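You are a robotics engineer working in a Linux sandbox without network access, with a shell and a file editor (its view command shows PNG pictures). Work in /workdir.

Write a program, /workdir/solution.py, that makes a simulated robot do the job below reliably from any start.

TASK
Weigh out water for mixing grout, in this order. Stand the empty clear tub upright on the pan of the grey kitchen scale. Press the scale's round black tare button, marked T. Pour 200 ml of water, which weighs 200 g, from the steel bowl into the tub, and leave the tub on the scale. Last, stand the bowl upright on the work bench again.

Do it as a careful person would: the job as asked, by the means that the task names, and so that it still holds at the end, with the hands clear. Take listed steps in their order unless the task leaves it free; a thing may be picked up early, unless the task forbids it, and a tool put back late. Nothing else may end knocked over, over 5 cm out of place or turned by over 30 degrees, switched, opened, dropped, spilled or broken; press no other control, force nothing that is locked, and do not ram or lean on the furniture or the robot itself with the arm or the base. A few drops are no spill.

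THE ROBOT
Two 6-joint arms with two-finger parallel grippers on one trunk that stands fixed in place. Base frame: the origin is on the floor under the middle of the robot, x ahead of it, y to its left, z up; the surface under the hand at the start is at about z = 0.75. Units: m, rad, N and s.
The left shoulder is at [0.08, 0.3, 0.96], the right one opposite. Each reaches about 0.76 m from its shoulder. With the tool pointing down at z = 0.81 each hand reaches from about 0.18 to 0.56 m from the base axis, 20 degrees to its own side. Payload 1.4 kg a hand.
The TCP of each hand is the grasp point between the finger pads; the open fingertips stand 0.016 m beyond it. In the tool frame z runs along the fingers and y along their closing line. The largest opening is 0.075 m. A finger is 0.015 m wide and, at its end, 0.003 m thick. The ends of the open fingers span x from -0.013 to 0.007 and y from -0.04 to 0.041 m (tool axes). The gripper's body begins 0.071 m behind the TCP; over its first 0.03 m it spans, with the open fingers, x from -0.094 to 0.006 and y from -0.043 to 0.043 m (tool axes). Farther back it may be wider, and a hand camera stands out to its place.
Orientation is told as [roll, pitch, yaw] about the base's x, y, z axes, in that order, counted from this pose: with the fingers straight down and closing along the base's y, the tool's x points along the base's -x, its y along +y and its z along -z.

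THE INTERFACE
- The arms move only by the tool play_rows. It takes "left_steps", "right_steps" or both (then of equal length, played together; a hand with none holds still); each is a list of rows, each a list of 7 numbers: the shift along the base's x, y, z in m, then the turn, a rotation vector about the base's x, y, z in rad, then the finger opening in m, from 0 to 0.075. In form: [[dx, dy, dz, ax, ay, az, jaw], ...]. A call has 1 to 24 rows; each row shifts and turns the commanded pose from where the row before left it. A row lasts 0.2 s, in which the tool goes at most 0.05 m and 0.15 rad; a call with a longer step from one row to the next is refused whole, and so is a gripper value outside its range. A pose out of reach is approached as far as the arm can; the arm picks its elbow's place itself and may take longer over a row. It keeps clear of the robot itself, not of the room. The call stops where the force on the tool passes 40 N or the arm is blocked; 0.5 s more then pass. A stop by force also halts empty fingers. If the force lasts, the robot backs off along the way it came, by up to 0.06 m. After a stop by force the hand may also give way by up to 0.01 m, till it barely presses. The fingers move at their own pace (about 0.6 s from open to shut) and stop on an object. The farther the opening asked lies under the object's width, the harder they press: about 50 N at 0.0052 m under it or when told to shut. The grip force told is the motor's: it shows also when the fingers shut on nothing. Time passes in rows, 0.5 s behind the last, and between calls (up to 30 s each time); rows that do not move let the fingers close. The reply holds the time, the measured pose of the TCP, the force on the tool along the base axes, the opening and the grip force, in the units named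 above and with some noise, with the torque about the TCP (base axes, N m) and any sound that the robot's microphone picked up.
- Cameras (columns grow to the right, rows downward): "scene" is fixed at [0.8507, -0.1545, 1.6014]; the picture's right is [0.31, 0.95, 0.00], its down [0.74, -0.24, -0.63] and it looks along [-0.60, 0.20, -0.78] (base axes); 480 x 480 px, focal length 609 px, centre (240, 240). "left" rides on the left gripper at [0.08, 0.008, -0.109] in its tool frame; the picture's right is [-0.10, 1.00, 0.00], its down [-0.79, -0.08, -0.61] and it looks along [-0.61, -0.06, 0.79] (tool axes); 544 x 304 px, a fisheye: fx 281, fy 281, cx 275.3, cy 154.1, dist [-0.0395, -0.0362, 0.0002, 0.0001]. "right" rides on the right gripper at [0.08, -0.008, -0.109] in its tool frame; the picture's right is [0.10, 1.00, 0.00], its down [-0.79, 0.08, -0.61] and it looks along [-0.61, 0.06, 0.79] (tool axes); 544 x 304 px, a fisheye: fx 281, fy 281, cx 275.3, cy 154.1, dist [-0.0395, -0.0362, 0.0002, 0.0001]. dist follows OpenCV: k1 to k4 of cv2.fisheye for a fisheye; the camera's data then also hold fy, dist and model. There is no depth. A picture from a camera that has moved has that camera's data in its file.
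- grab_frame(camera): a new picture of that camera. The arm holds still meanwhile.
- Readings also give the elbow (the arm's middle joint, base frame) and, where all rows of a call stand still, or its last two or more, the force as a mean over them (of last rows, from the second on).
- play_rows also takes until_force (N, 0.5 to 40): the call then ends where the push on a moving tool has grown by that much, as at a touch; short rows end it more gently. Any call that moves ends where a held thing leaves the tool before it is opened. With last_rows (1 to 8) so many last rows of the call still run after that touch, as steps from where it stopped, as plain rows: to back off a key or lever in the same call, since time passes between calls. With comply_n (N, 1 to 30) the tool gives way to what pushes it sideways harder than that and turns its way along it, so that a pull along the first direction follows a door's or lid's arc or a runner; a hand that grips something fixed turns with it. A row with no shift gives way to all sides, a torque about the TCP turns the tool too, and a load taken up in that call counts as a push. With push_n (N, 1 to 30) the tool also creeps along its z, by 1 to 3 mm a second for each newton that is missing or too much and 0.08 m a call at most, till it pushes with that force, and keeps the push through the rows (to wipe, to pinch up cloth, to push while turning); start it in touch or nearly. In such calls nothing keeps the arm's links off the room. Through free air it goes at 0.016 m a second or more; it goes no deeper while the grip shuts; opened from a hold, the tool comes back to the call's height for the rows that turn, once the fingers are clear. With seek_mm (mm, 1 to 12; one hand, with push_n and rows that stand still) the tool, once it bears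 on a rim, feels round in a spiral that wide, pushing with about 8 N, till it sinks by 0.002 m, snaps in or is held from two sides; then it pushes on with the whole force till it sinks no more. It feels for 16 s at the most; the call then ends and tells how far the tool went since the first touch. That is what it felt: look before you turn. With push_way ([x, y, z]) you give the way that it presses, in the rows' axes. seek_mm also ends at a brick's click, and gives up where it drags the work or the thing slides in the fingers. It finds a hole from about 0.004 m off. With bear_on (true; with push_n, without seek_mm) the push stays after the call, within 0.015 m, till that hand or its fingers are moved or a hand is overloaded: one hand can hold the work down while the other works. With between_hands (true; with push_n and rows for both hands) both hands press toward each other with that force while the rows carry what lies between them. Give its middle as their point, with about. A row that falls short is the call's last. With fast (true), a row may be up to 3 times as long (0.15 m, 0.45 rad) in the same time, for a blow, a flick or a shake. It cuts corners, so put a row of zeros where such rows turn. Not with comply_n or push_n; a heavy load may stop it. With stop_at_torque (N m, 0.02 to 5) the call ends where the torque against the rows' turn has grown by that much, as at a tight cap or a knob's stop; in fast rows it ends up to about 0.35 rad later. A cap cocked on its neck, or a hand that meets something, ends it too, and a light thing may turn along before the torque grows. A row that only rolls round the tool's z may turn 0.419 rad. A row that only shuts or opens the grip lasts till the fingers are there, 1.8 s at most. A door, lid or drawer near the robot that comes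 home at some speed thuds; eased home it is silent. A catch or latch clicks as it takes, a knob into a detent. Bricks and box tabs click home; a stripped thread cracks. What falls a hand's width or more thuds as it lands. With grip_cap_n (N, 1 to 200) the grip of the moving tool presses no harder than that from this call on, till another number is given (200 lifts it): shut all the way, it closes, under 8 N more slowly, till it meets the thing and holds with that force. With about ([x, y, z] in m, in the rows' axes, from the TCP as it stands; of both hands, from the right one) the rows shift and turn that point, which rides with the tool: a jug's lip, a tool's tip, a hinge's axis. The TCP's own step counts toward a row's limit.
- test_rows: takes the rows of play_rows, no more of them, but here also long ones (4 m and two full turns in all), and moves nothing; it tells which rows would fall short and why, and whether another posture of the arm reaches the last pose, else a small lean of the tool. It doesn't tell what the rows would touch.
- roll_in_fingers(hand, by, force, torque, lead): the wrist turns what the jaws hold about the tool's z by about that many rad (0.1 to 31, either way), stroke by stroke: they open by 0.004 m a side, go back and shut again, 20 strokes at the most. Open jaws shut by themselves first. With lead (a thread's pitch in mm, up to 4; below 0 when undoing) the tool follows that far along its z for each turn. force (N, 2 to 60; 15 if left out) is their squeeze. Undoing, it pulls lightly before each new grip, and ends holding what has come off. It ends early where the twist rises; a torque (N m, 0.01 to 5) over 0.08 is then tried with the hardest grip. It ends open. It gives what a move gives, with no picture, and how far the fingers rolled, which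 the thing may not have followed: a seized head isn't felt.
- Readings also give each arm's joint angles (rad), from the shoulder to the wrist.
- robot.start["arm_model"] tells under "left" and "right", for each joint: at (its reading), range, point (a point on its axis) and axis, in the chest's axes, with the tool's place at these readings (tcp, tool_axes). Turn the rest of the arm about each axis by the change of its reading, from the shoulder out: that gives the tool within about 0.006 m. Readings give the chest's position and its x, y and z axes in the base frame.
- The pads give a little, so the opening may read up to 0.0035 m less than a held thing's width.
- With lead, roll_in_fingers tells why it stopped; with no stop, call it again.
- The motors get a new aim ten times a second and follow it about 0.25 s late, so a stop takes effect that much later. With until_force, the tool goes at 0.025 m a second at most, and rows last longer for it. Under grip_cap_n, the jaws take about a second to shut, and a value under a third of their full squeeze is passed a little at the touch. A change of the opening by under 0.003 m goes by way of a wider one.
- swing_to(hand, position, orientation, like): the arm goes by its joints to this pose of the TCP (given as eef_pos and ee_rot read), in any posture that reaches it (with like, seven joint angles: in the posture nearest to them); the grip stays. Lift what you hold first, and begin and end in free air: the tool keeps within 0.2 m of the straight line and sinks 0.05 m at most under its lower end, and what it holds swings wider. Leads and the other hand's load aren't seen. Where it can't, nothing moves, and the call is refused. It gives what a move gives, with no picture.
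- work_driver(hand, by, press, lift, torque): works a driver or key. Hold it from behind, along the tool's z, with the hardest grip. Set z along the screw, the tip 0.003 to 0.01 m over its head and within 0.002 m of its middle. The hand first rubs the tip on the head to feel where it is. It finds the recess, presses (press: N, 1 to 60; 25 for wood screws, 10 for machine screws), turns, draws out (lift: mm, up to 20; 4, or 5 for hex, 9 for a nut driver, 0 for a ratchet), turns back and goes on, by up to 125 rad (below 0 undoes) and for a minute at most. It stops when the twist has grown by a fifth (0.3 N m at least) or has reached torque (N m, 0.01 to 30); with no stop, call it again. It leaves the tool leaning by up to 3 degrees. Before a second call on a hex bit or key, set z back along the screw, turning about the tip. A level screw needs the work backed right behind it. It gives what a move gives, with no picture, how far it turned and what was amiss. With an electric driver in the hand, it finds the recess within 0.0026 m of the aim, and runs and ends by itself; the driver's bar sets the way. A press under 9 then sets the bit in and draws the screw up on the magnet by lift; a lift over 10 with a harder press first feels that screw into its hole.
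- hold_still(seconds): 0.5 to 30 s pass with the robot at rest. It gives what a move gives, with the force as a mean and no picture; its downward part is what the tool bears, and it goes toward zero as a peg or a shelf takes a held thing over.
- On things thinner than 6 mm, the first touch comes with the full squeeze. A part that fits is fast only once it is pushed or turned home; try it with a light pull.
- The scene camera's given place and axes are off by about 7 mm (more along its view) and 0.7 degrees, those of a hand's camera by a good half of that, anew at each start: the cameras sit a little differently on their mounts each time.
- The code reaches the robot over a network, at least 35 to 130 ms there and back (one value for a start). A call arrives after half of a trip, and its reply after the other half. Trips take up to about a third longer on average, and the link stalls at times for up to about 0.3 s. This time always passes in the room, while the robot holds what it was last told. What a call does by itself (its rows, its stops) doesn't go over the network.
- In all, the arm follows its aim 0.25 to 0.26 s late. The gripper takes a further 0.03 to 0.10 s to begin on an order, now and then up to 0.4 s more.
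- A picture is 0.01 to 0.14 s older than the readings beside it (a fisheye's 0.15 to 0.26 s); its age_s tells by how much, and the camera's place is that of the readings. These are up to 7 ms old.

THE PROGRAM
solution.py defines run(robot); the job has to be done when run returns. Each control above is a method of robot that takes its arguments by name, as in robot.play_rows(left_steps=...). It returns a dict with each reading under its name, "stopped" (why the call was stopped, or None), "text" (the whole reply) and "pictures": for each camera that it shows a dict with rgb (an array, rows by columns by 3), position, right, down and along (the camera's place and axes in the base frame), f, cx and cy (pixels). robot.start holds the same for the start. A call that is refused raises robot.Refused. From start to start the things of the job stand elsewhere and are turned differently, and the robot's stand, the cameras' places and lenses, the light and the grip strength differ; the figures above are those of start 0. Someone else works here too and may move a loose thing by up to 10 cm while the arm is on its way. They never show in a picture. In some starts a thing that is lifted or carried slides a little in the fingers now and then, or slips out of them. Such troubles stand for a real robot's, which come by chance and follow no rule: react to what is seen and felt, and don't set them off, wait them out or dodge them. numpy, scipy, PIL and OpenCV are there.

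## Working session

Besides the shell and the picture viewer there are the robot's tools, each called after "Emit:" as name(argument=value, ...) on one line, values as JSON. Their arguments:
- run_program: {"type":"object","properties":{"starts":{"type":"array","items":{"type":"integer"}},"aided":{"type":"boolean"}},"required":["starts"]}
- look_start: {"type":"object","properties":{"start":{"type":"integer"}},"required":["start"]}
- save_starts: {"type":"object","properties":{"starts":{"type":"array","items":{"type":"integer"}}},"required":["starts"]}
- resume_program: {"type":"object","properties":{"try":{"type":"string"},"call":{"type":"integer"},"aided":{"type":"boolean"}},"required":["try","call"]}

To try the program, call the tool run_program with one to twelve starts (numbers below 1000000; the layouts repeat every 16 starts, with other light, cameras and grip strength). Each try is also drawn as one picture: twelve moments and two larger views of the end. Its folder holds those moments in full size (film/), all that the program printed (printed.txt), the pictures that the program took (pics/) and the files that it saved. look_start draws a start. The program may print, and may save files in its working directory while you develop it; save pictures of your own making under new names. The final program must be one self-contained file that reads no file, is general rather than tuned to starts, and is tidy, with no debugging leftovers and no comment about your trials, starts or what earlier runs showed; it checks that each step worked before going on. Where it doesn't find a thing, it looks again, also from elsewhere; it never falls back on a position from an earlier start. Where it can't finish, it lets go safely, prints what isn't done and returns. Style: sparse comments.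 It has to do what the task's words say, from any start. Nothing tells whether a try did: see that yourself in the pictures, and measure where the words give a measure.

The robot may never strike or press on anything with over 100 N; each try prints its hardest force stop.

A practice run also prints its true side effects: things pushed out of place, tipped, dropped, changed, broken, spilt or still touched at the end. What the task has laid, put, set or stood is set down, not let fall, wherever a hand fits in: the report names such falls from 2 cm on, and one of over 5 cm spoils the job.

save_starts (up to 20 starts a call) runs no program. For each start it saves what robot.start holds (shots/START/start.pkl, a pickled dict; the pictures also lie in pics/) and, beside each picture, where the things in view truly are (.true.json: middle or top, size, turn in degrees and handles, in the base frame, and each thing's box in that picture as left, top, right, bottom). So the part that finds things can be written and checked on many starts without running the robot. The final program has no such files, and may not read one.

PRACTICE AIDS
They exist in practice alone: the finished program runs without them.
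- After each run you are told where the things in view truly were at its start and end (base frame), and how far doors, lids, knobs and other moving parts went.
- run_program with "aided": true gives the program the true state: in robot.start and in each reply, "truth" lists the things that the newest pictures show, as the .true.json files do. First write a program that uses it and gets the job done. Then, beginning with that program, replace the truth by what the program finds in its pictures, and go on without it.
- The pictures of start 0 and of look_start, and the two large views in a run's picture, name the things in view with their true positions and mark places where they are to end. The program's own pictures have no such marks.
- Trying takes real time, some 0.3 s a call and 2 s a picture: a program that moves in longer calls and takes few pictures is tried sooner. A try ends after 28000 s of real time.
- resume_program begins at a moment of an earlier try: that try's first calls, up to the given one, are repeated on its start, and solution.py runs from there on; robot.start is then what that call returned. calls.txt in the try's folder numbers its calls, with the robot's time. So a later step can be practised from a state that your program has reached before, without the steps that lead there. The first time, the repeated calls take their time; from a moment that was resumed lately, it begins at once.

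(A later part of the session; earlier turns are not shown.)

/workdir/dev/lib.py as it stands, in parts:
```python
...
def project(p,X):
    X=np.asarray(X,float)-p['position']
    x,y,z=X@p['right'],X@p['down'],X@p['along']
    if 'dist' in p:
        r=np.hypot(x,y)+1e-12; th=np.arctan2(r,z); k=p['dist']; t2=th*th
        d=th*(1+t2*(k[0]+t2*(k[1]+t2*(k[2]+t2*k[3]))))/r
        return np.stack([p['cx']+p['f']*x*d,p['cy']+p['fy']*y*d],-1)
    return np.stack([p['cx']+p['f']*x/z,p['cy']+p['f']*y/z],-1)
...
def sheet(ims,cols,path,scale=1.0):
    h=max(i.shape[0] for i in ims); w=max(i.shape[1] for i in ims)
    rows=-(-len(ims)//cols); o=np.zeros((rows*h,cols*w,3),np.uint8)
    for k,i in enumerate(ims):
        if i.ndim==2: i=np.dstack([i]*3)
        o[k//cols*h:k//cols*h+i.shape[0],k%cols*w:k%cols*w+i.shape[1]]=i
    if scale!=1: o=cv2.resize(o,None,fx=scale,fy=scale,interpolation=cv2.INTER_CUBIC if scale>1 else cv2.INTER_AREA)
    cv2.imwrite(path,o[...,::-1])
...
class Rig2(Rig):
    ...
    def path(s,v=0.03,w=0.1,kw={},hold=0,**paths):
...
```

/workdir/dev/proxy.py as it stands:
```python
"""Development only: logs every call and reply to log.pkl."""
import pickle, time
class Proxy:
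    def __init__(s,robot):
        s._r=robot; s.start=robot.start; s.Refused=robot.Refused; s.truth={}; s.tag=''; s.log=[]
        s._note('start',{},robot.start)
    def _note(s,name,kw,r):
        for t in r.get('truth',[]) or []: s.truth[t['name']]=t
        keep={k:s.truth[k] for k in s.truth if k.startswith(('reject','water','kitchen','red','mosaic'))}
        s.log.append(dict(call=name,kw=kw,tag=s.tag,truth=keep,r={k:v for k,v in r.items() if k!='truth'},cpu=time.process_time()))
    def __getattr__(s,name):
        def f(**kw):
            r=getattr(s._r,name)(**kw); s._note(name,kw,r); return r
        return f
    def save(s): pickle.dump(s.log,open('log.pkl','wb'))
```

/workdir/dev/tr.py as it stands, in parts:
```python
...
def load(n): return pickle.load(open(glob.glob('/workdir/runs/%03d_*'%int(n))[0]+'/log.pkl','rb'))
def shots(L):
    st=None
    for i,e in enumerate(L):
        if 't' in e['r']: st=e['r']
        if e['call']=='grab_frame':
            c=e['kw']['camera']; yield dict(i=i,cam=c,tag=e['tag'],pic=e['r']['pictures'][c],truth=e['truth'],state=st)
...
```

```bash
cd /workdir; cat dev/aided.py; cat dev/tr.py; cat dev/lib.py | head -80
```

```text
from rig import *
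from proxy import Proxy
def up(z): return shift(z=z)
def run(robot):
    P=Proxy(robot)
    try: job(P)
    finally: P.save()
def job(P):
    g=Rig(P)
    def snap(tag,*cams):
        P.tag=tag
        for c in cams: g.picture(c)
    def tub():
        t=P.truth['reject tub']; return shift(*t['centre'][:2],0.75)@spin(z=np.radians(t['yaw']))
    def scale():
        t=P.truth['kitchen scale']; return shift(*t['centre'][:2],0.768)@spin(z=np.radians(t['yaw']+90))
    def bowl(): return shift(*P.truth['water bowl']['centre'][:2],0.84)
    g.move(left=[up(0.07)@g.aim['left']],right=[up(0.07)@g.aim['right']])
    g.jaw={'left':0.0,'right':0.0}
    g.move(left=[shift(0.3,0.43,0.98)@DOWN],right=[shift(0.3,-0.2,1.0)@DOWN],rest=1); snap('survey','scene','left','right')
    g.move(left=[shift(0.3,0.12,1.0)@DOWN],right=[shift(0.3,-0.45,0.98)@DOWN],rest=1); snap('survey2','scene','left','right')
    g.jaw['left']=0.075
    hold=spin(x=-0.15)@spin(y=-0.4)@DOWN
    for rep in range(3):
        T=tub(); yaw=np.arctan2(T[1,0],T[0,0]); k=int(round((1.4-yaw)/(np.pi/2))); half=0.088 if k%2==0 else 0.081
        W=T@spin(z=(k-1)*np.pi/2); inhand=shift(0,half-0.012,0.116-0.03)@hold; G=W@inhand
        g.move(left=[up(0.12)@G],rest=1); snap('high','left')
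        g.move(left=[up(0.072)@G],rest=1); snap('hover','left','scene')
        if np.abs(tub()-T).max()<0.01: break
    ok=g.move(left=[G],speed=0.012,rest=1); snap('at','left')
    g.grip('left',0.0); snap('shut','left')
    if g.gap('left')<0.005: print('missed tub'); return
    g.move(left=[up(0.05)@G],speed=0.012); g.sag['left']=step(g.pose('left'),up(0.05)@G)
    g.move(left=[up(0.08)@G],speed=0.012,rest=1); snap('lifted','left','scene')
    G2=scale()@shift(0.018)@inhand
    g.move(left=[up(0.06)@G2],speed=0.02,rest=1); snap('over','left','right','scene')
    if g.gap('left')<0.005: print('lost tub'); return
    g.move(left=[up(0.015)@G2],speed=0.008); g.sag['left']*=0
    g.move(left=[up(-0.008)@G2],speed=0.004,rest=1); snap('down','left')
    g.grip('left',0.06)
    g.move(left=[up(0.075)@G2],speed=0.015,rest=1); snap('placed','left')
    g.jaw['left']=0.0
    g.move(left=[up(0.1)@G2,scale()@shift(-0.09,0.17,0.2)@DOWN],right=[scale()@shift(-0.1,-0.14,0.2)@spin(z=0.0)@DOWN],rest=1); snap('check','left','right','scene')
    t=P.truth['reject tub']
    if t['tilt']>3 or np.hypot(*(tub()-scale()@shift(0.018))[:2,3])>0.035: print('tub badly placed',t); return
    B=scale()@shift(-0.086,-0.055,0.003); press=spin(y=-0.48)@spin(z=2.1)@DOWN@shift(z=-0.016)
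    g.move(right=[B@shift(-0.02,-0.04,0.17)@spin(y=-0.3)@spin(z=1.2)@DOWN,B@shift(-0.02,0.03,0.12)@press,B@shift(-0.015,0.05,0.06)@press],rest=1); snap('tarelook','right')
    g.move(right=[B@shift(0,0,0.025)@press],speed=0.012,rest=1); snap('tareabove','right')
    for i in range(4):
        g.move(right=[B@shift(0,0,-0.002-0.003*i)@press],speed=0.005)
        if 'click' in g.state['text']: break
    snap('pressed','right')
    g.move(right=[B@shift(0,0,0.02)@press,B@shift(-0.015,0.05,0.06)@press],speed=0.015,rest=1); snap('tared','right')
    g.move(right=[B@shift(-0.02,0.03,0.13)@press,B@shift(-0.02,-0.04,0.19)@spin(y=-0.3)@spin(z=1.2)@DOWN])
    g.jaw['right']=0.06
    heading=spin(z=np.radians(15)); inbowl=shift(0,-0.087,-0.024)@spin(x=0.17)@spin(y=-0.65)@DOWN
    for rep in range(3):
        C=bowl(); Gb=C@heading@inbowl
        g.move(right=[C@shift(-0.03,-0.06,0.13)@DOWN],rest=1); snap('bowllook','right')
        g.move(right=[up(0.07)@Gb],rest=1); snap('bowlhover','right','scene')
        if np.abs(bowl()-C).max()<0.01: break
    g.move(right=[Gb],speed=0.01,rest=1); snap('bowlat','right')
    g.grip('right',0.0); snap('bowlshut','right')
    if g.gap('right')<0.005: print('missed bowl'); return
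    g.move(right=[up(0.045)@Gb],speed=0.006,rest=1); g.trim('right',up(0.045)@Gb,speed=0.006,rate=0.02); snap('bowllift','right')
    T=tub()@spin(z=-np.arctan2(tub()[1,0],tub()[0,0])); T[2,3]=0.884
    def pour(tilt): return T@heading@shift(0,-0.025,max(0.055,0.13-0.11*tilt))@spin(x=-tilt)@shift(0,-0.095)@inbowl
    g.move(right=[up(0.18)@Gb],speed=0.012,rest=1); g.trim('right',up(0.18)@Gb,speed=0.006,rate=0.02); snap('bowlhigh','right')
    g.move(right=[up(0.015)@pour(0)],speed=0.012,rest=1); g.trim('right',pour(0),speed=0.006,rate=0.02); snap('bowlover','right','left','scene')
    view=scale()@shift(-0.086-0.085,0.015,0.04)@spin(z=-1.75)@spin(y=-0.25)@DOWN
    g.move(left=[shift(0.02,0.15,0.1)@view,shift(0,0.07,0.01)@view,view],rest=1); snap('view','left')
    g.move(right=[pour(t) for t in np.arange(0.03,0.31,0.03)],speed=0.02,rest=1); g.trim('right',pour(0.3),speed=0.006,rate=0.02); snap('tilted','right','left','scene')
    for t in np.arange(0.33,0.8,0.03):
        g.move(right=[pour(t)]); snap('pour','left')
        g.wait(0.5); snap('pour','left'); g.wait(1.0); snap('pour','left')
        if abs(t-0.6)<0.005: snap('pouring','scene','right')
    g.move(right=[pour(t) for t in np.arange(0.75,-0.01,-0.03)],speed=0.02); snap('pour','left')
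    g.move(left=[shift(0,0.07,0.01)@view,shift(0.02,0.15,0.1)@view])
    g.move(right=[up(0.18)@Gb],speed=0.012,rest=1); g.trim('right',up(0.18)@Gb,speed=0.006,rate=0.02)
    g.move(right=[up(0.025)@Gb],speed=0.012,rest=1); snap('bowlback','right'); g.sag['right']*=0
    g.move(right=[up(-0.004)@Gb],speed=0.004,rate=0.015,rest=1); snap('bowldown','right')
    g.grip('right',0.05); g.move(right=[up(0.08)@Gb],speed=0.015,rest=1); snap('end','right','scene')
import sys,pickle,glob,numpy as np
sys.path.insert(0,'/workdir/dev')
def load(n): return pickle.load(open(glob.glob('/workdir/runs/%03d_*'%int(n))[0]+'/log.pkl','rb'))
def shots(L):
    st=None
    for i,e in enumerate(L):
        if 't' in e['r']: st=e['r']
        if e['call']=='grab_frame':
            c=e['kw']['camera']; yield dict(i=i,cam=c,tag=e['tag'],pic=e['r']['pictures'][c],truth=e['truth'],state=st)
def extra(r): return [l for l in r['text'].split('\n') if not l.startswith(('t:','left_','right_','chest','left j','right j','taken'))]
if __name__=='__main__':
    L=load(sys.argv[1]); last=None
    for i,e in enumerate(L):
        if e['call'] in('play_rows','hold_still') and extra(e['r']): print('  !',i,e['tag'],e['r']['t'],extra(e['r']))
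    for s in shots(L):
        if s['tag']==last or s['tag']=='pour': continue
        last=s['tag']; h='right' if s['tag'].startswith(('bowl','t','p','end')) and s['tag']!='placed' else 'left'
        o=s['truth']['water bowl' if h=='right' else 'reject tub']; r=s['state']
        print(s['i'],s['tag'],r['t'],r[h+'_eef_pos'],r[h+'_ee_rot'],'Fz',r[h+'_contact_force'][2],r[h+'_finger_gap'],r[h+'_gripper_force'],o['centre'],o['yaw'],o['tilt'])
import numpy as np, pickle, cv2
from scipy.spatial.transform import Rotation as Rot
R0=np.diag([-1.,1,-1])
def ori(r,p,y): return Rot.from_euler('xyz',[r,p,y]).as_matrix()@R0
class Rig:
    def __init__(s,robot):
        s.robot=robot; s.last=robot.start; s.jaw={'left':0.075,'right':0.075}; s.log=[]; s.truth={}
        s.note(robot.start)
    def note(s,r):
        for t in r.get('truth',[]) or []: s.truth[t['name']]=t
    def pose(s,h): return np.array(s.last[h+'_eef_pos']), ori(*s.last[h+'_ee_rot'])
    def play(s,**k):
        s.last=s.robot.play_rows(**k); s.note(s.last); return s.last
    def move(s,v=0.03,w=0.12,jaw=None,kw={},**goals):
        d={}
        for h,(p,R) in goals.items():
            p0,R_=s.pose(h)
            d[h]=(np.array(p)-p0, Rot.from_matrix(R@R_.T).as_rotvec())
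            if jaw is not None: s.jaw[h]=jaw
        n=int(max(1,max(np.ceil(max(np.linalg.norm(a)/v,np.linalg.norm(b)/w)) for a,b in d.values())))
        left=n
        while left>0:
            k=min(24,left); left-=k
            r=s.play(**{h+'_steps':[[*map(float,a/n),*map(float,b/n),s.jaw[h]]]*k for h,(a,b) in d.items()},**kw)
            if r['stopped']: print('stopped',r['stopped']); break
        return r
    def snap(s,cam,tag=''):
        r=s.robot.grab_frame(camera=cam); s.note(r)
        p=r['pictures'][cam]
        s.log.append(dict(cam=cam,tag=tag,pic=p,truth=dict(s.truth),read={k:v for k,v in s.last.items() if k not in('pictures','truth','text','arm_model')}))
        return p
    def save(s): pickle.dump(s.log,open('log.pkl','wb'))
def project(p,X):
    X=np.asarray(X,float)-p['position']
    x,y,z=X@p['right'],X@p['down'],X@p['along']
    if 'dist' in p:
        r=np.hypot(x,y)+1e-12; th=np.arctan2(r,z); k=p['dist']; t2=th*th
        d=th*(1+t2*(k[0]+t2*(k[1]+t2*(k[2]+t2*k[3]))))/r
        return np.stack([p['cx']+p['f']*x*d,p['cy']+p['fy']*y*d],-1)
    return np.stack([p['cx']+p['f']*x/z,p['cy']+p['f']*y/z],-1)
def rays(p,uv):
    uv=np.asarray(uv,float)
    x=(uv[...,0]-p['cx'])/p['f']; y=(uv[...,1]-p['cy'])/p.get('fy',p['f'])
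    if 'dist' in p:
        k=p['dist']; rd=np.hypot(x,y)+1e-12; th=rd.copy()
        for _ in range(12):
            t2=th*th; th=np.minimum(rd/(1+t2*(k[0]+t2*(k[1]+t2*(k[2]+t2*k[3])))),1.35)
        x,y,z=x/rd*np.sin(th),y/rd*np.sin(th),np.cos(th)
    else: z=np.ones_like(x)
    d=x[...,None]*p['right']+y[...,None]*p['down']+z[...,None]*p['along']
    return d/np.linalg.norm(d,axis=-1,keepdims=True)
def on_plane(p,uv,z):
    d=rays(p,uv); return p['position']+d*((z-p['position'][2])/d[...,2])[...,None]
def sheet(ims,cols,path,scale=1.0):
    h=max(i.shape[0] for i in ims); w=max(i.shape[1] for i in ims)
    rows=-(-len(ims)//cols); o=np.zeros((rows*h,cols*w,3),np.uint8)
    for k,i in enumerate(ims):
        if i.ndim==2: i=np.dstack([i]*3)
        o[k//cols*h:k//cols*h+i.shape[0],k%cols*w:k%cols*w+i.shape[1]]=i
    if scale!=1: o=cv2.resize(o,None,fx=scale,fy=scale,interpolation=cv2.INTER_CUBIC if scale>1 else cv2.INTER_AREA)
    cv2.imwrite(path,o[...,::-1])
def Rz(a): return Rot.from_rotvec([0,0,a]).as_matrix()
def Rx(a): return Rot.from_rotvec([a,0,0]).as_matrix()
def Ry(a): return Rot.from_rotvec([0,a,0]).as_matrix()
def show(g,h,tag,*names):
    r=g.last
    print(tag,'t',r['t'],r[h+'_eef_pos'],r[h+'_ee_rot'],'F',r[h+'_contact_force'],'M',r[h+'_moment'],'gap',r[h+'_finger_gap'],r[h+'_gripper_force'],r['stopped'] or '', *[ {k:v for k,v in g.truth[n].items() if k not in('name','size','handles','moves','axis','shut_open')} for n in names], [l for l in r['text'].split('\n') if 'sound' in l.lower() or 'heard' in l.lower()] or '')
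class Rig2(Rig):
    def __init__(s,robot):
        super().__init__(robot); s.cmd={h:s.pose(h) for h in ('left','right')}
        for h in s.jaw: s.jaw[h]=0.075 if robot.start[h+'_gripper_force']<3 else 0.0
    def path(s,v=0.03,w=0.1,kw={},hold=0,**paths):
        rows={}
        for h,pts in paths.items():
            p0,R_=s.cmd[h]; rows[h]=[]
            for p,R in pts:
                a=np.array(p)-p0; b=Rot.from_matrix(R@R_.T).as_rotvec()
                n=int(max(1,np.ceil(max(np.linalg.norm(a)/v,np.linalg.norm(b)/w))))
                rows[h]+=[[*map(float,a/n),*map(float,b/n),s.jaw[h]]]*n; p0,R_=np.array(p,float),R
            s.cmd[h]=(p0,R_)
```

```bash
cd /workdir; cat > dev/v7.py <<'E'
import sys; sys.path.insert(0,'/workdir/dev')
from lib import *
ims=[]
for i in range(16):
    s=pickle.load(open(f'/workdir/shots/{i}/start.pkl','rb'))
    ims.append(s['pictures']['scene']['rgb'])
    p=s['pictures']['scene']; print(i,np.round(p['position'],2),round(p['f']),np.round(s['left_eef_pos'],2),np.round(s['right_eef_pos'],2))
sheet(ims,4,'/workdir/pics/v.png')
E
python3 dev/v7.py; cat shots/0/pics/*scene*.true.json | head -c 2500; ls shots/0/pics
```

```text
0 [ 0.85 -0.15  1.6 ] 609 [0.4  0.3  0.88] [ 0.4  -0.3   0.89]
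1 [0.81 0.3  1.59] 460 [0.4  0.3  0.89] [ 0.4  -0.3   0.88]
2 [ 1.01 -0.37  1.38] 469 [0.4  0.3  0.88] [ 0.4  -0.3   0.89]
3 [0.81 0.14 1.58] 517 [0.4  0.3  0.89] [ 0.4  -0.3   0.88]
4 [ 0.94 -0.51  1.46] 404 [0.4  0.3  0.89] [ 0.4  -0.3   0.88]
5 [ 1.43 -0.06  1.6 ] 572 [0.4  0.3  0.88] [ 0.39 -0.3   0.88]
6 [ 1.33 -0.82  1.97] 659 [0.39 0.3  0.89] [ 0.4  -0.3   0.88]
7 [ 0.98 -0.16  1.57] 459 [0.4  0.3  0.89] [ 0.4  -0.3   0.88]
8 [ 1.03 -0.2   1.38] 423 [0.4  0.3  0.89] [ 0.4  -0.3   0.88]
9 [ 0.78 -0.47  1.59] 453 [0.4  0.3  0.89] [ 0.4  -0.3   0.88]
10 [ 1.07 -0.28  1.33] 434 [0.39 0.3  0.89] [ 0.4  -0.3   0.88]
11 [0.94 0.14 1.53] 480 [0.4  0.3  0.88] [ 0.4  -0.3   0.88]
12 [ 1.09 -0.41  1.82] 650 [0.4  0.3  0.89] [ 0.4  -0.3   0.88]
13 [-0.11 -0.43  1.5 ] 439 [0.4  0.3  0.88] [ 0.39 -0.3   0.88]
14 [ 0.86 -0.62  1.36] 441 [0.4  0.3  0.88] [ 0.4  -0.3   0.88]
15 [1.02 0.17 1.34] 448 [0.39 0.3  0.89] [ 0.4  -0.3   0.87]
{"time_s": 0.0, "things": [{"name": "reject tub", "centre": [0.352, 0.26, 0.808], "size": [0.176, 0.162, 0.116], "yaw": 41.0, "tilt": 0, "foot_top_z": [0.75, 0.866], "box": [327, 193, 440, 320]}, {"name": "kitchen scale pan", "top": [0.438, -0.07, 0.768], "size": [0.146, 0.14], "yaw": -90.0}, {"name": "kitchen scale tare button", "centre": [0.334, -0.125, 0.769], "handles": [[0.334, -0.125, 0.771]], "moves": "slides", "axis": [0.0, 0.0, -1.0], "now": -0.0, "shut_open": [0.0, 0.002], "box": [150, 324, 161, 334]}, {"name": "water bowl", "centre": [0.333, -0.281, 0.795], "size": [0.19, 0.187, 0.09], "yaw": 82.0, "tilt": 0, "foot_top_z": [0.75, 0.84], "box": [22, 278, 111, 385]}, {"name": "work bench", "top": [0.598, 0.137, 0.75], "size": [1.23, 0.705], "yaw": -90.0}, {"name": "mosaic sample board", "centre": [0.595, -0.255, 0.756], "size": [0.16, 0.16,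 0.012], "yaw": -90.0, "tilt": 0, "foot_top_z": [0.75, 0.762], "box": [59, 451, 159, 480]}, {"name": "sponge", "centre": [0.565, -0.425, 0.766], "corners": [[0.61, -0.455, 0.779], [0.61, -0.395, 0.753], [0.52, -0.395, 0.753], [0.52, -0.455, 0.753]], "top_z": 0.782}, {"name": "kitchen scale", "centre": [0.42, -0.07, 0.759], "size": [0.17, 0.22, 0.018], "yaw": -90.0, "tilt": 0, "foot_top_z": [0.75, 0.768], "box": [136, 297, 278, 450]}, {"name": "red cover mould", "centre": [0.668, 0.235, 0.754], "size": [0.336, 0.336, 0.008], "yaw": -90.0, "tilt": 0, "foot_top_z": [0.75, 0.758], "box": [308, 336, 480, 480]}, {"name": "marble tile", "centre": [0.637, 0.489, 0.756], "size": [0.048, 0.048, 0.006], "yaw": 97.0, "tilt": 0, "foot_top_z": [0.753, 0.759]}, {"name": "marble tile", "centre": [0.631, 0.54, 0.756], "size": [0.048, 0.048, 0.006], "yaw": 7.0, "tilt": 0, "foot_top_z": [0.753, 0.759]}, {"name": "marble tile", "centre": [0.688, 0.495, 0.756], "size": [0.048, 0.048, 0.006], "yaw": 97.0, "tilt": 0, "foot_top_z": [0.753, 0.759]}, {"name": "marble tile", "centre": [0.625, 0.591, 0.756], "size": [0.048, 0.048, 0.006], "yaw": -83.0, "tilt": 0, "foot_top_z": [0.753, 0.759]}, {"name": "marble tile", "centre": [0.681, 0.546, 0.756], "size": [0.048, 0.048, 0.006], "yaw": 97.0, "tilt": 0, "foot_top_z": [0.753, 0.759]}, {"name": "marble tile", "centre": [0.739, 0.501, 0.756], "size": [0.048, 0.048, 0.006], "yaw": 7.0, "tilt": 0, "foot_top_z": [0.753, 0.759]}, {"name": "marble tile", "centre": [0.618, 0.641, 0.756], "size": [0.048, 0.048, 0.006], "yaw": 7.0, "tilt": 0, "foot_top_z": [0.753, 0.759]}]}000_left.json
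000_left.png
000_left.true.json
000_right.json
000_right.png
000_right.true.json
000_scene.json
000_scene.png
000_scene.true.json
```

View /workdir/pics/v.png

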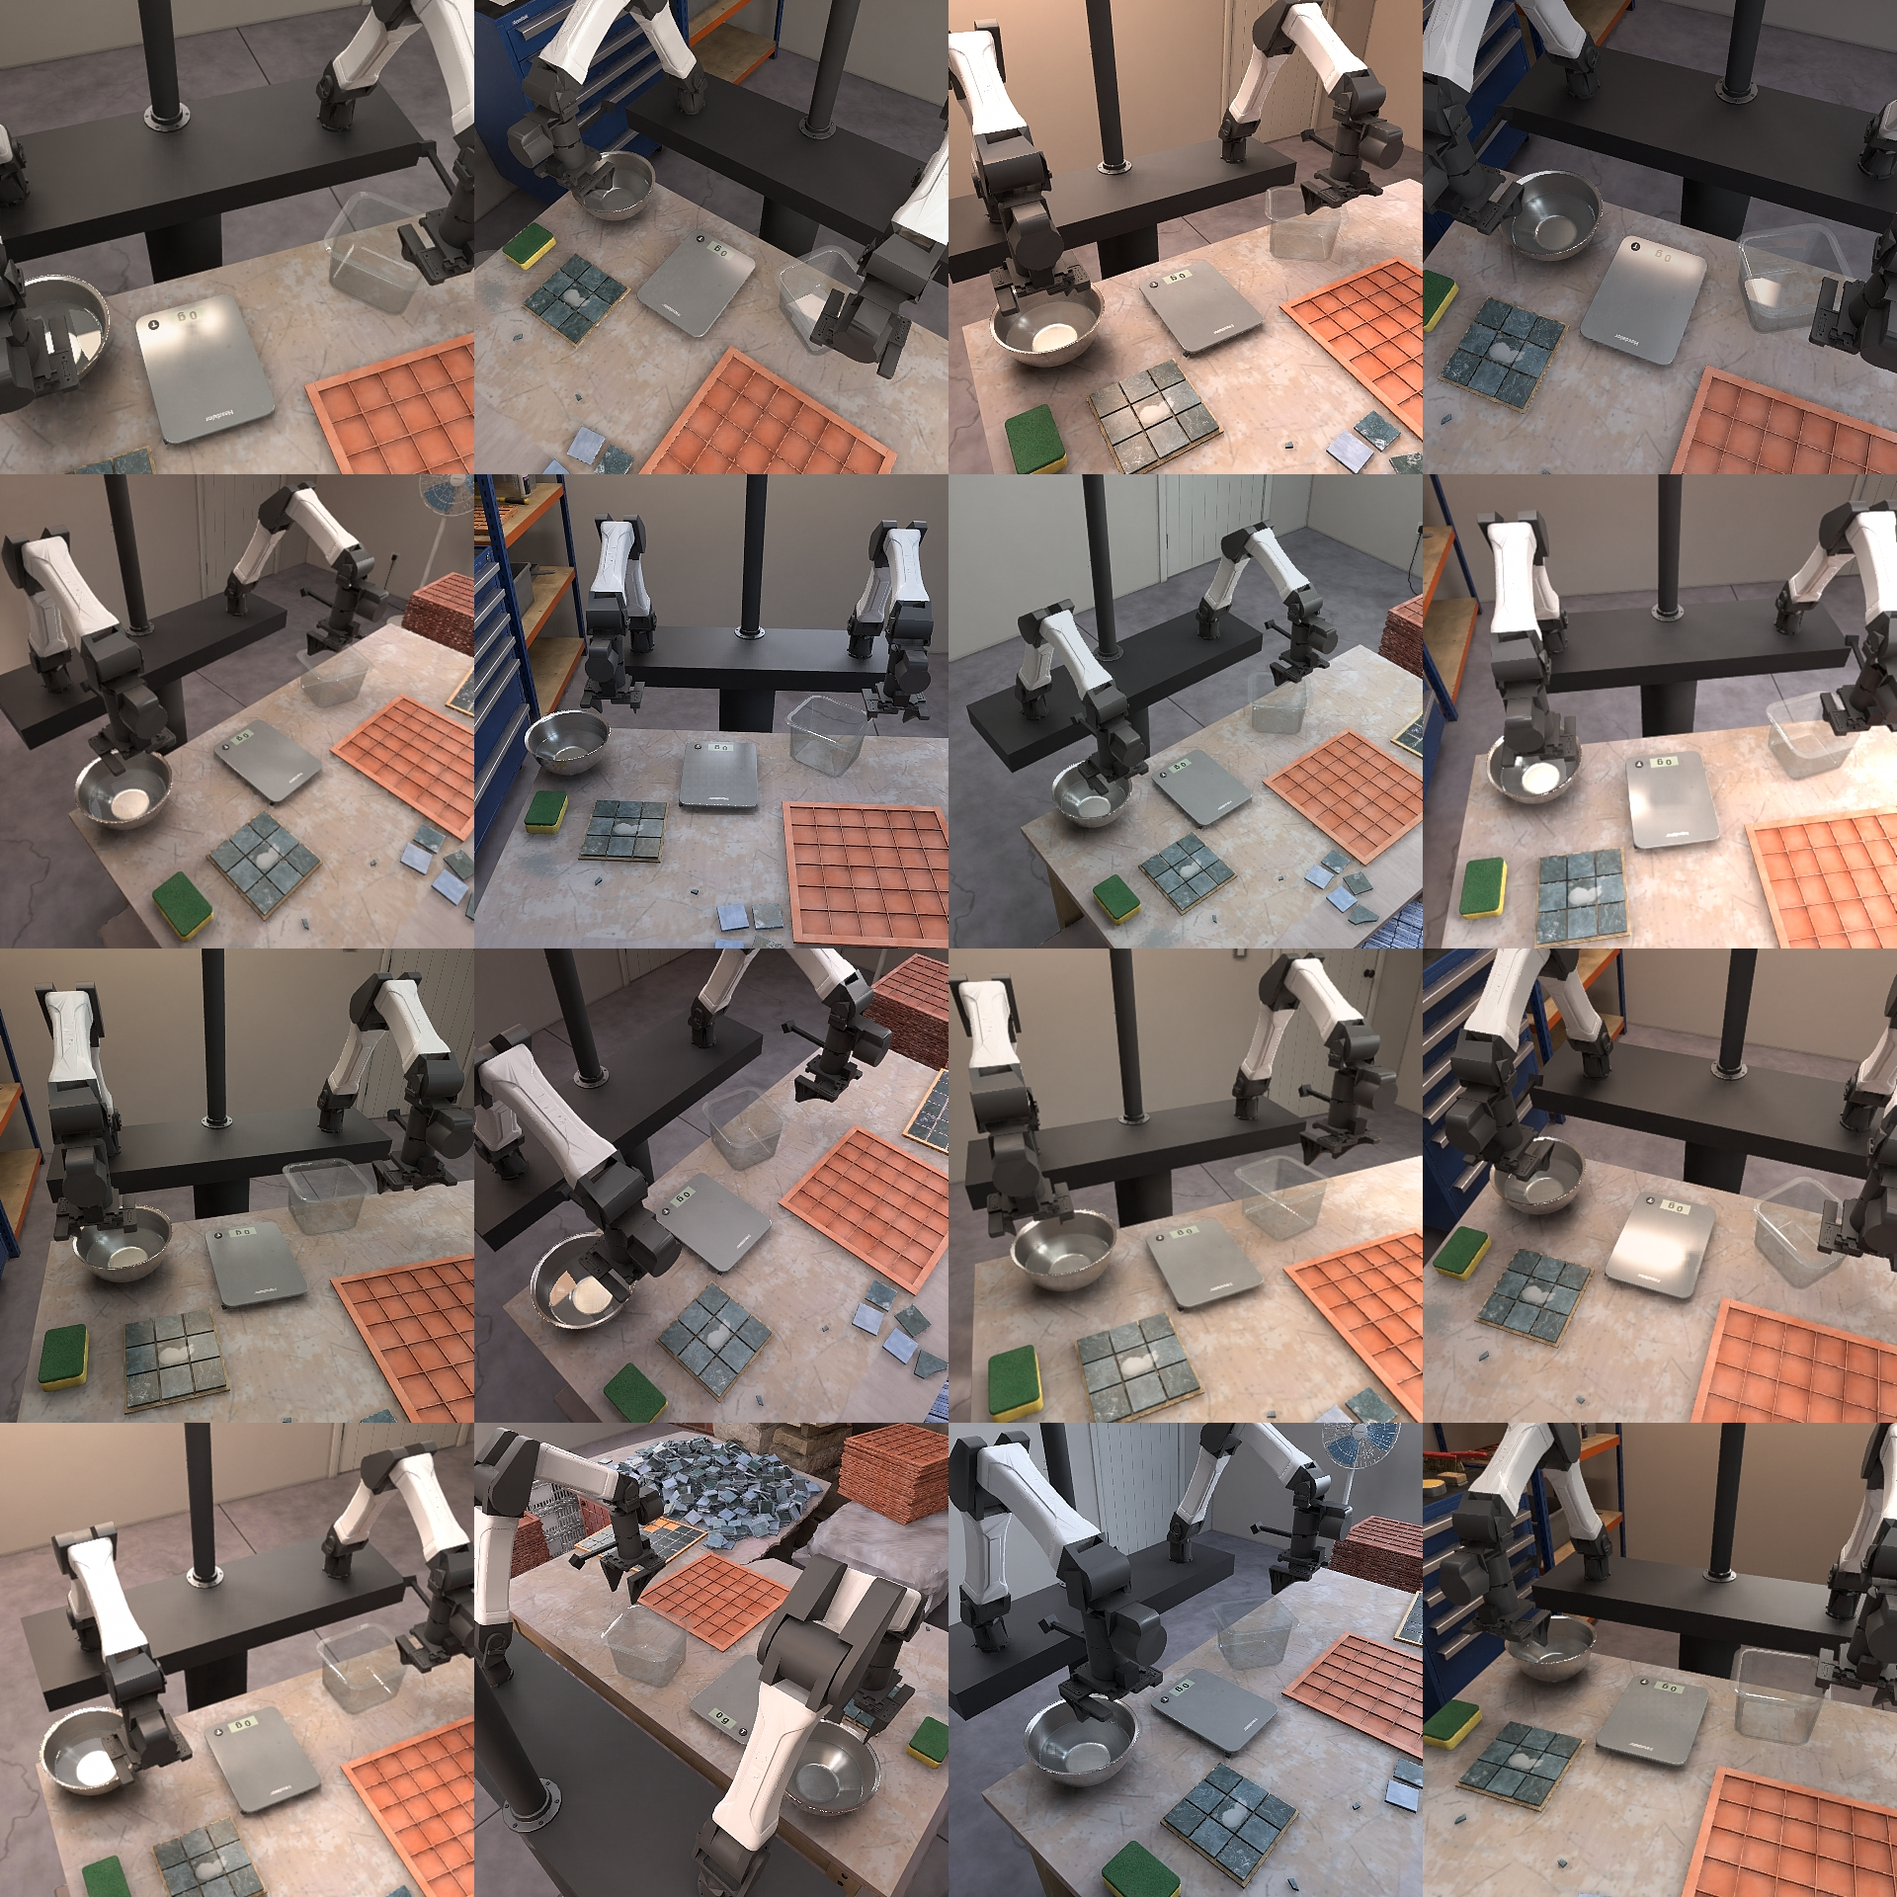

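```bash
cd /workdir; cat > dev/v8.py <<'E'
import sys; sys.path.insert(0,'/workdir/dev')
from lib import *; from tr import *
L=load(sys.argv[1]); tags=sys.argv[2].split(','); cams=sys.argv[3].split(',')
ims=[]
for s in shots(L):
    if (s['tag'] in tags or tags==['all']) and s['cam'] in cams:
        im=s['pic']['rgb'].copy()
        if s['cam']!='scene': im=np.ascontiguousarray(im[::-1,::-1])
        cv2.putText(im,f"{s['i']} {s['tag']} {s['cam']}",(4,14),0,0.5,(255,255,0),1); ims.append(im)
sheet(ims,int(sys.argv[4]),'/workdir/pics/v.png',float(sys.argv[5]) if len(sys.argv)>5 else 1.0)
E
python3 dev/v8.py 10 survey,survey2,high,hover,at,shut,lifted,over,placed,check left,right 3
```

```text
(no output)
```

View /workdir/pics/v.png

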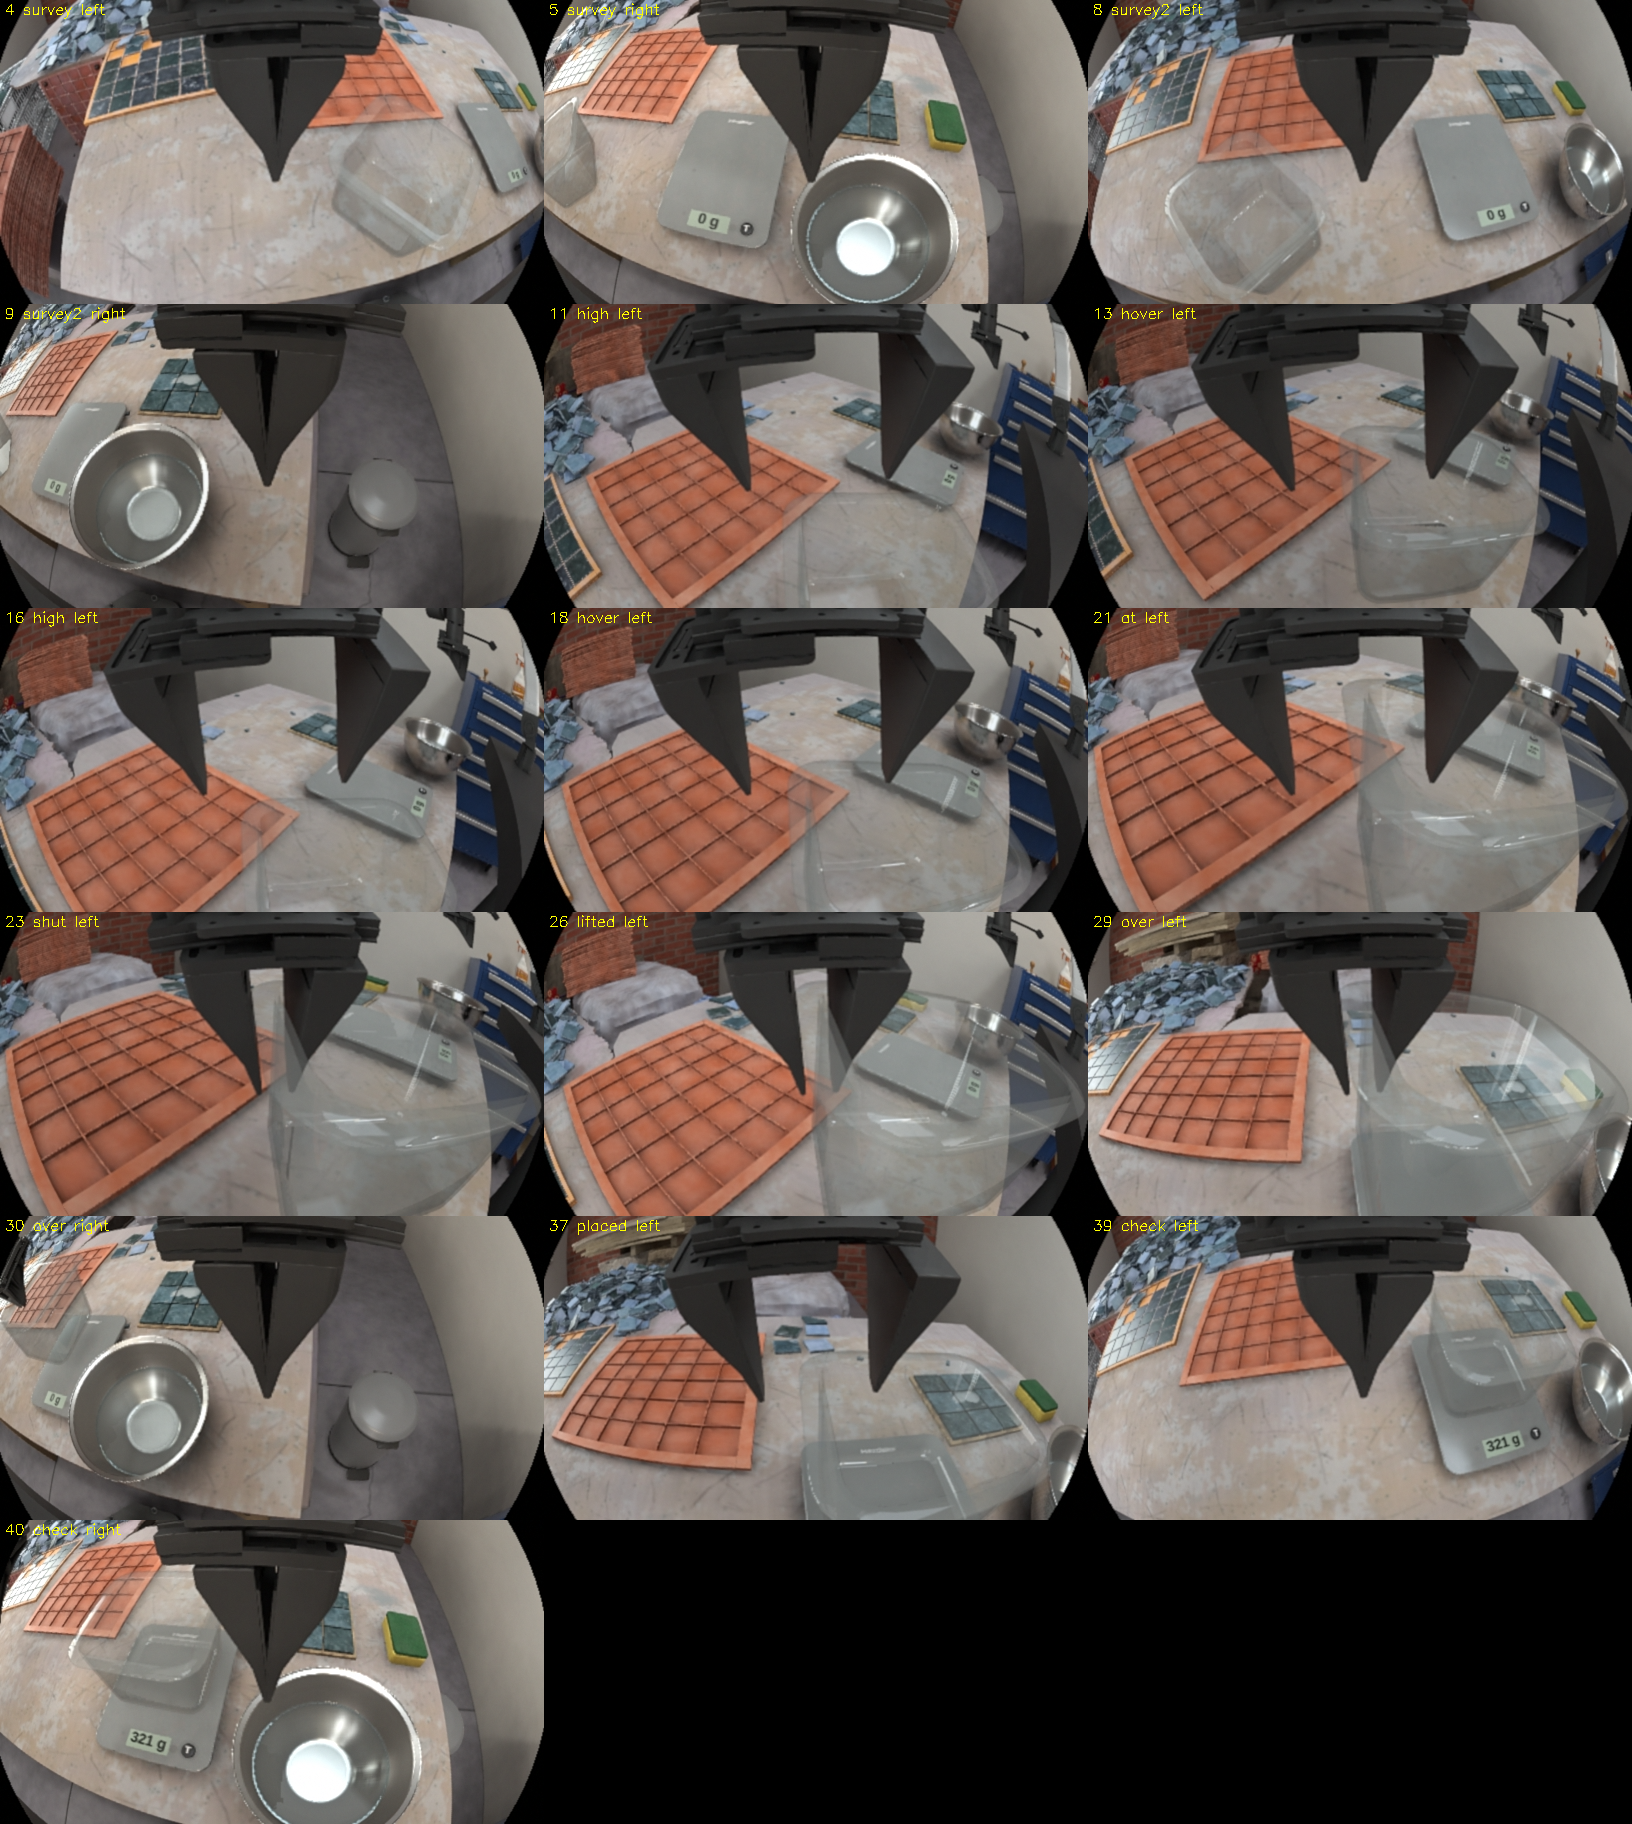

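```bash
cd /workdir; cat > dev/v9.py <<'E'
import sys,json; sys.path.insert(0,'/workdir/dev')
from lib import *; from tr import *
ims=[]
def feats(im):
    f=cv2.GaussianBlur(im.astype(np.float32),(0,0),0.7)+8
    l=np.log(f); 
    rg=l[...,0]-l[...,1]; lum=l.mean(-1)
    def n(a):
        lo,hi=np.percentile(a,[3,97]); return np.clip((a-lo)/(hi-lo)*255,0,255).astype(np.uint8)
    return [im,n(rg),n(lum)]
for i in [0,2,4,6,7,9,10,12,13,14,15,5]:
    s=pickle.load(open(f'/workdir/shots/{i}/start.pkl','rb')); p=s['pictures']['scene']
    t=[t for t in json.load(open(f'/workdir/shots/{i}/pics/000_scene.true.json'))['things'] if t['name']=='reject tub'][0]
    c=project(p,t['centre']); d=np.linalg.norm(p['position']-t['centre']); r=p['f']*0.16/d
    M=np.array([[r/130,0,c[0]-r],[0,r/130,c[1]-r]])
    im=cv2.warpAffine(p['rgb'],M,(260,260),flags=cv2.WARP_INVERSE_MAP|cv2.INTER_CUBIC,borderMode=cv2.BORDER_REPLICATE)
    ims+=feats(im)
sheet(ims,6,'/workdir/pics/v.png')
E
python3 dev/v9.py
```

```text
(no output)
```

View /workdir/pics/v.png

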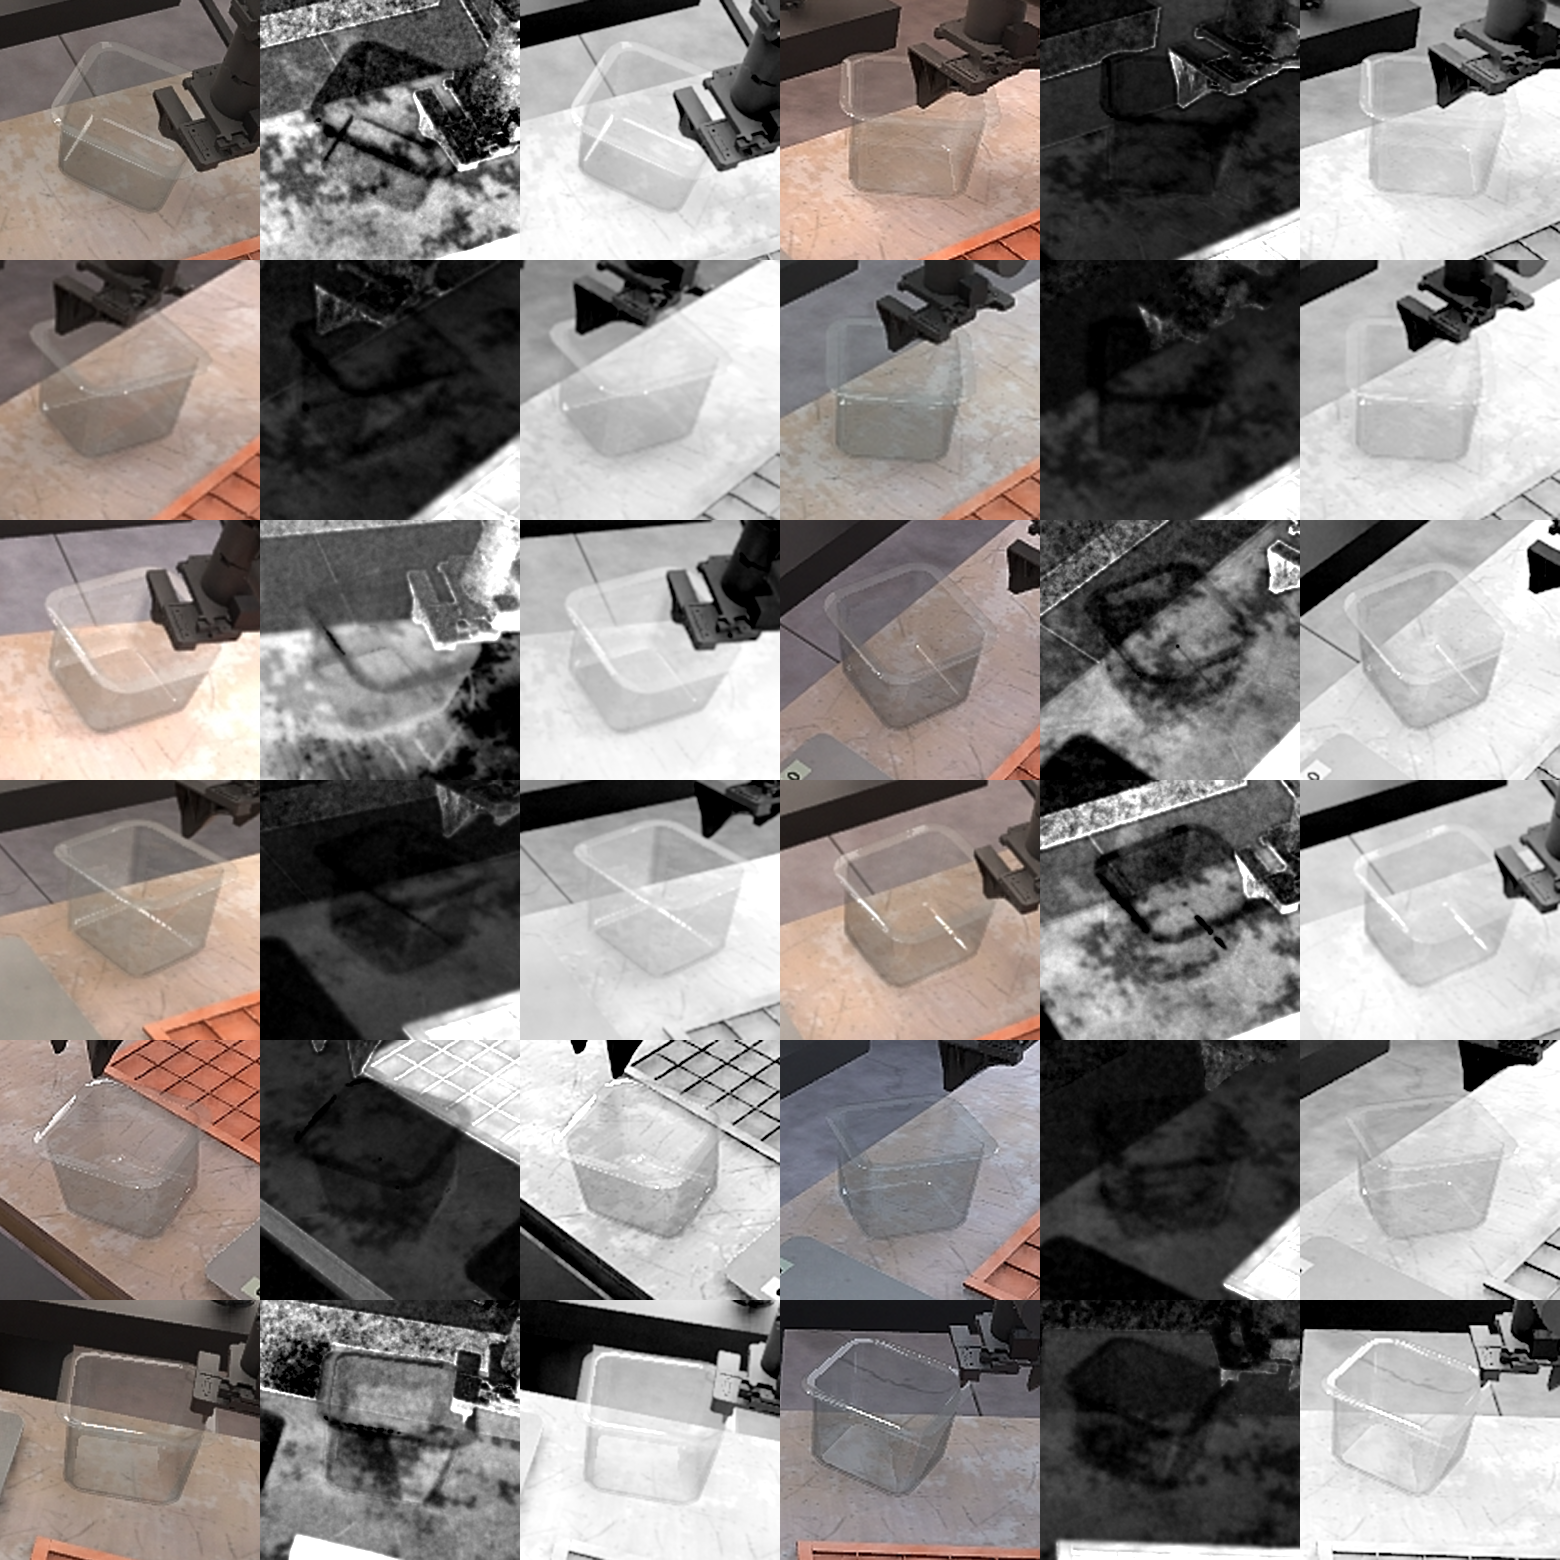

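Emit:
save_starts(starts=[16,17,18,19,20,21,22,23,24,25,26,27,28,29,30,31,32,33,34,35])

```text
shots/16: start.pkl, pics/000_scene.true.json, pics/000_right.true.json, pics/000_left.true.json
shots/17: start.pkl, pics/000_scene.true.json, pics/000_right.true.json, pics/000_left.true.json
shots/18: start.pkl, pics/000_scene.true.json, pics/000_right.true.json, pics/000_left.true.json
shots/19: start.pkl, pics/000_scene.true.json, pics/000_right.true.json, pics/000_left.true.json
shots/20: start.pkl, pics/000_scene.true.json, pics/000_right.true.json, pics/000_left.true.json
shots/21: start.pkl, pics/000_scene.true.json, pics/000_right.true.json, pics/000_left.true.json
shots/22: start.pkl, pics/000_scene.true.json, pics/000_right.true.json, pics/000_left.true.json
shots/23: start.pkl, pics/000_scene.true.json, pics/000_right.true.json, pics/000_left.true.json
shots/24: start.pkl, pics/000_scene.true.json, pics/000_right.true.json, pics/000_left.true.json
shots/25: start.pkl, pics/000_scene.true.json, pics/000_right.true.json, pics/000_left.true.json
shots/26: start.pkl, pics/000_scene.true.json, pics/000_right.true.json, pics/000_left.true.json
shots/27: start.pkl, pics/000_scene.true.json, pics/000_right.true.json, pics/000_left.true.json
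shots/28: start.pkl, pics/000_scene.true.json, pics/000_right.true.json, pics/000_left.true.json
shots/29: start.pkl, pics/000_scene.true.json, pics/000_right.true.json, pics/000_left.true.json
shots/30: start.pkl, pics/000_scene.true.json, pics/000_right.true.json, pics/000_left.true.json
shots/31: start.pkl, pics/000_scene.true.json, pics/000_right.true.json, pics/000_left.true.json
shots/32: start.pkl, pics/000_scene.true.json, pics/000_right.true.json, pics/000_left.true.json
shots/33: start.pkl, pics/000_scene.true.json, pics/000_right.true.json, pics/000_left.true.json
shots/34: start.pkl, pics/000_scene.true.json, pics/000_right.true.json, pics/000_left.true.json
shots/35: start.pkl, pics/000_scene.true.json, pics/000_right.true.json, pics/000_left.true.json
```

```bash
cd /workdir; python3 dev/v8.py 10 tarelook,tareabove,pressed,bowllook,bowlhover,bowlat,bowlshut,bowllift,bowlover,view,tilted,pouring left,right 3
```

```text
(no output)
```

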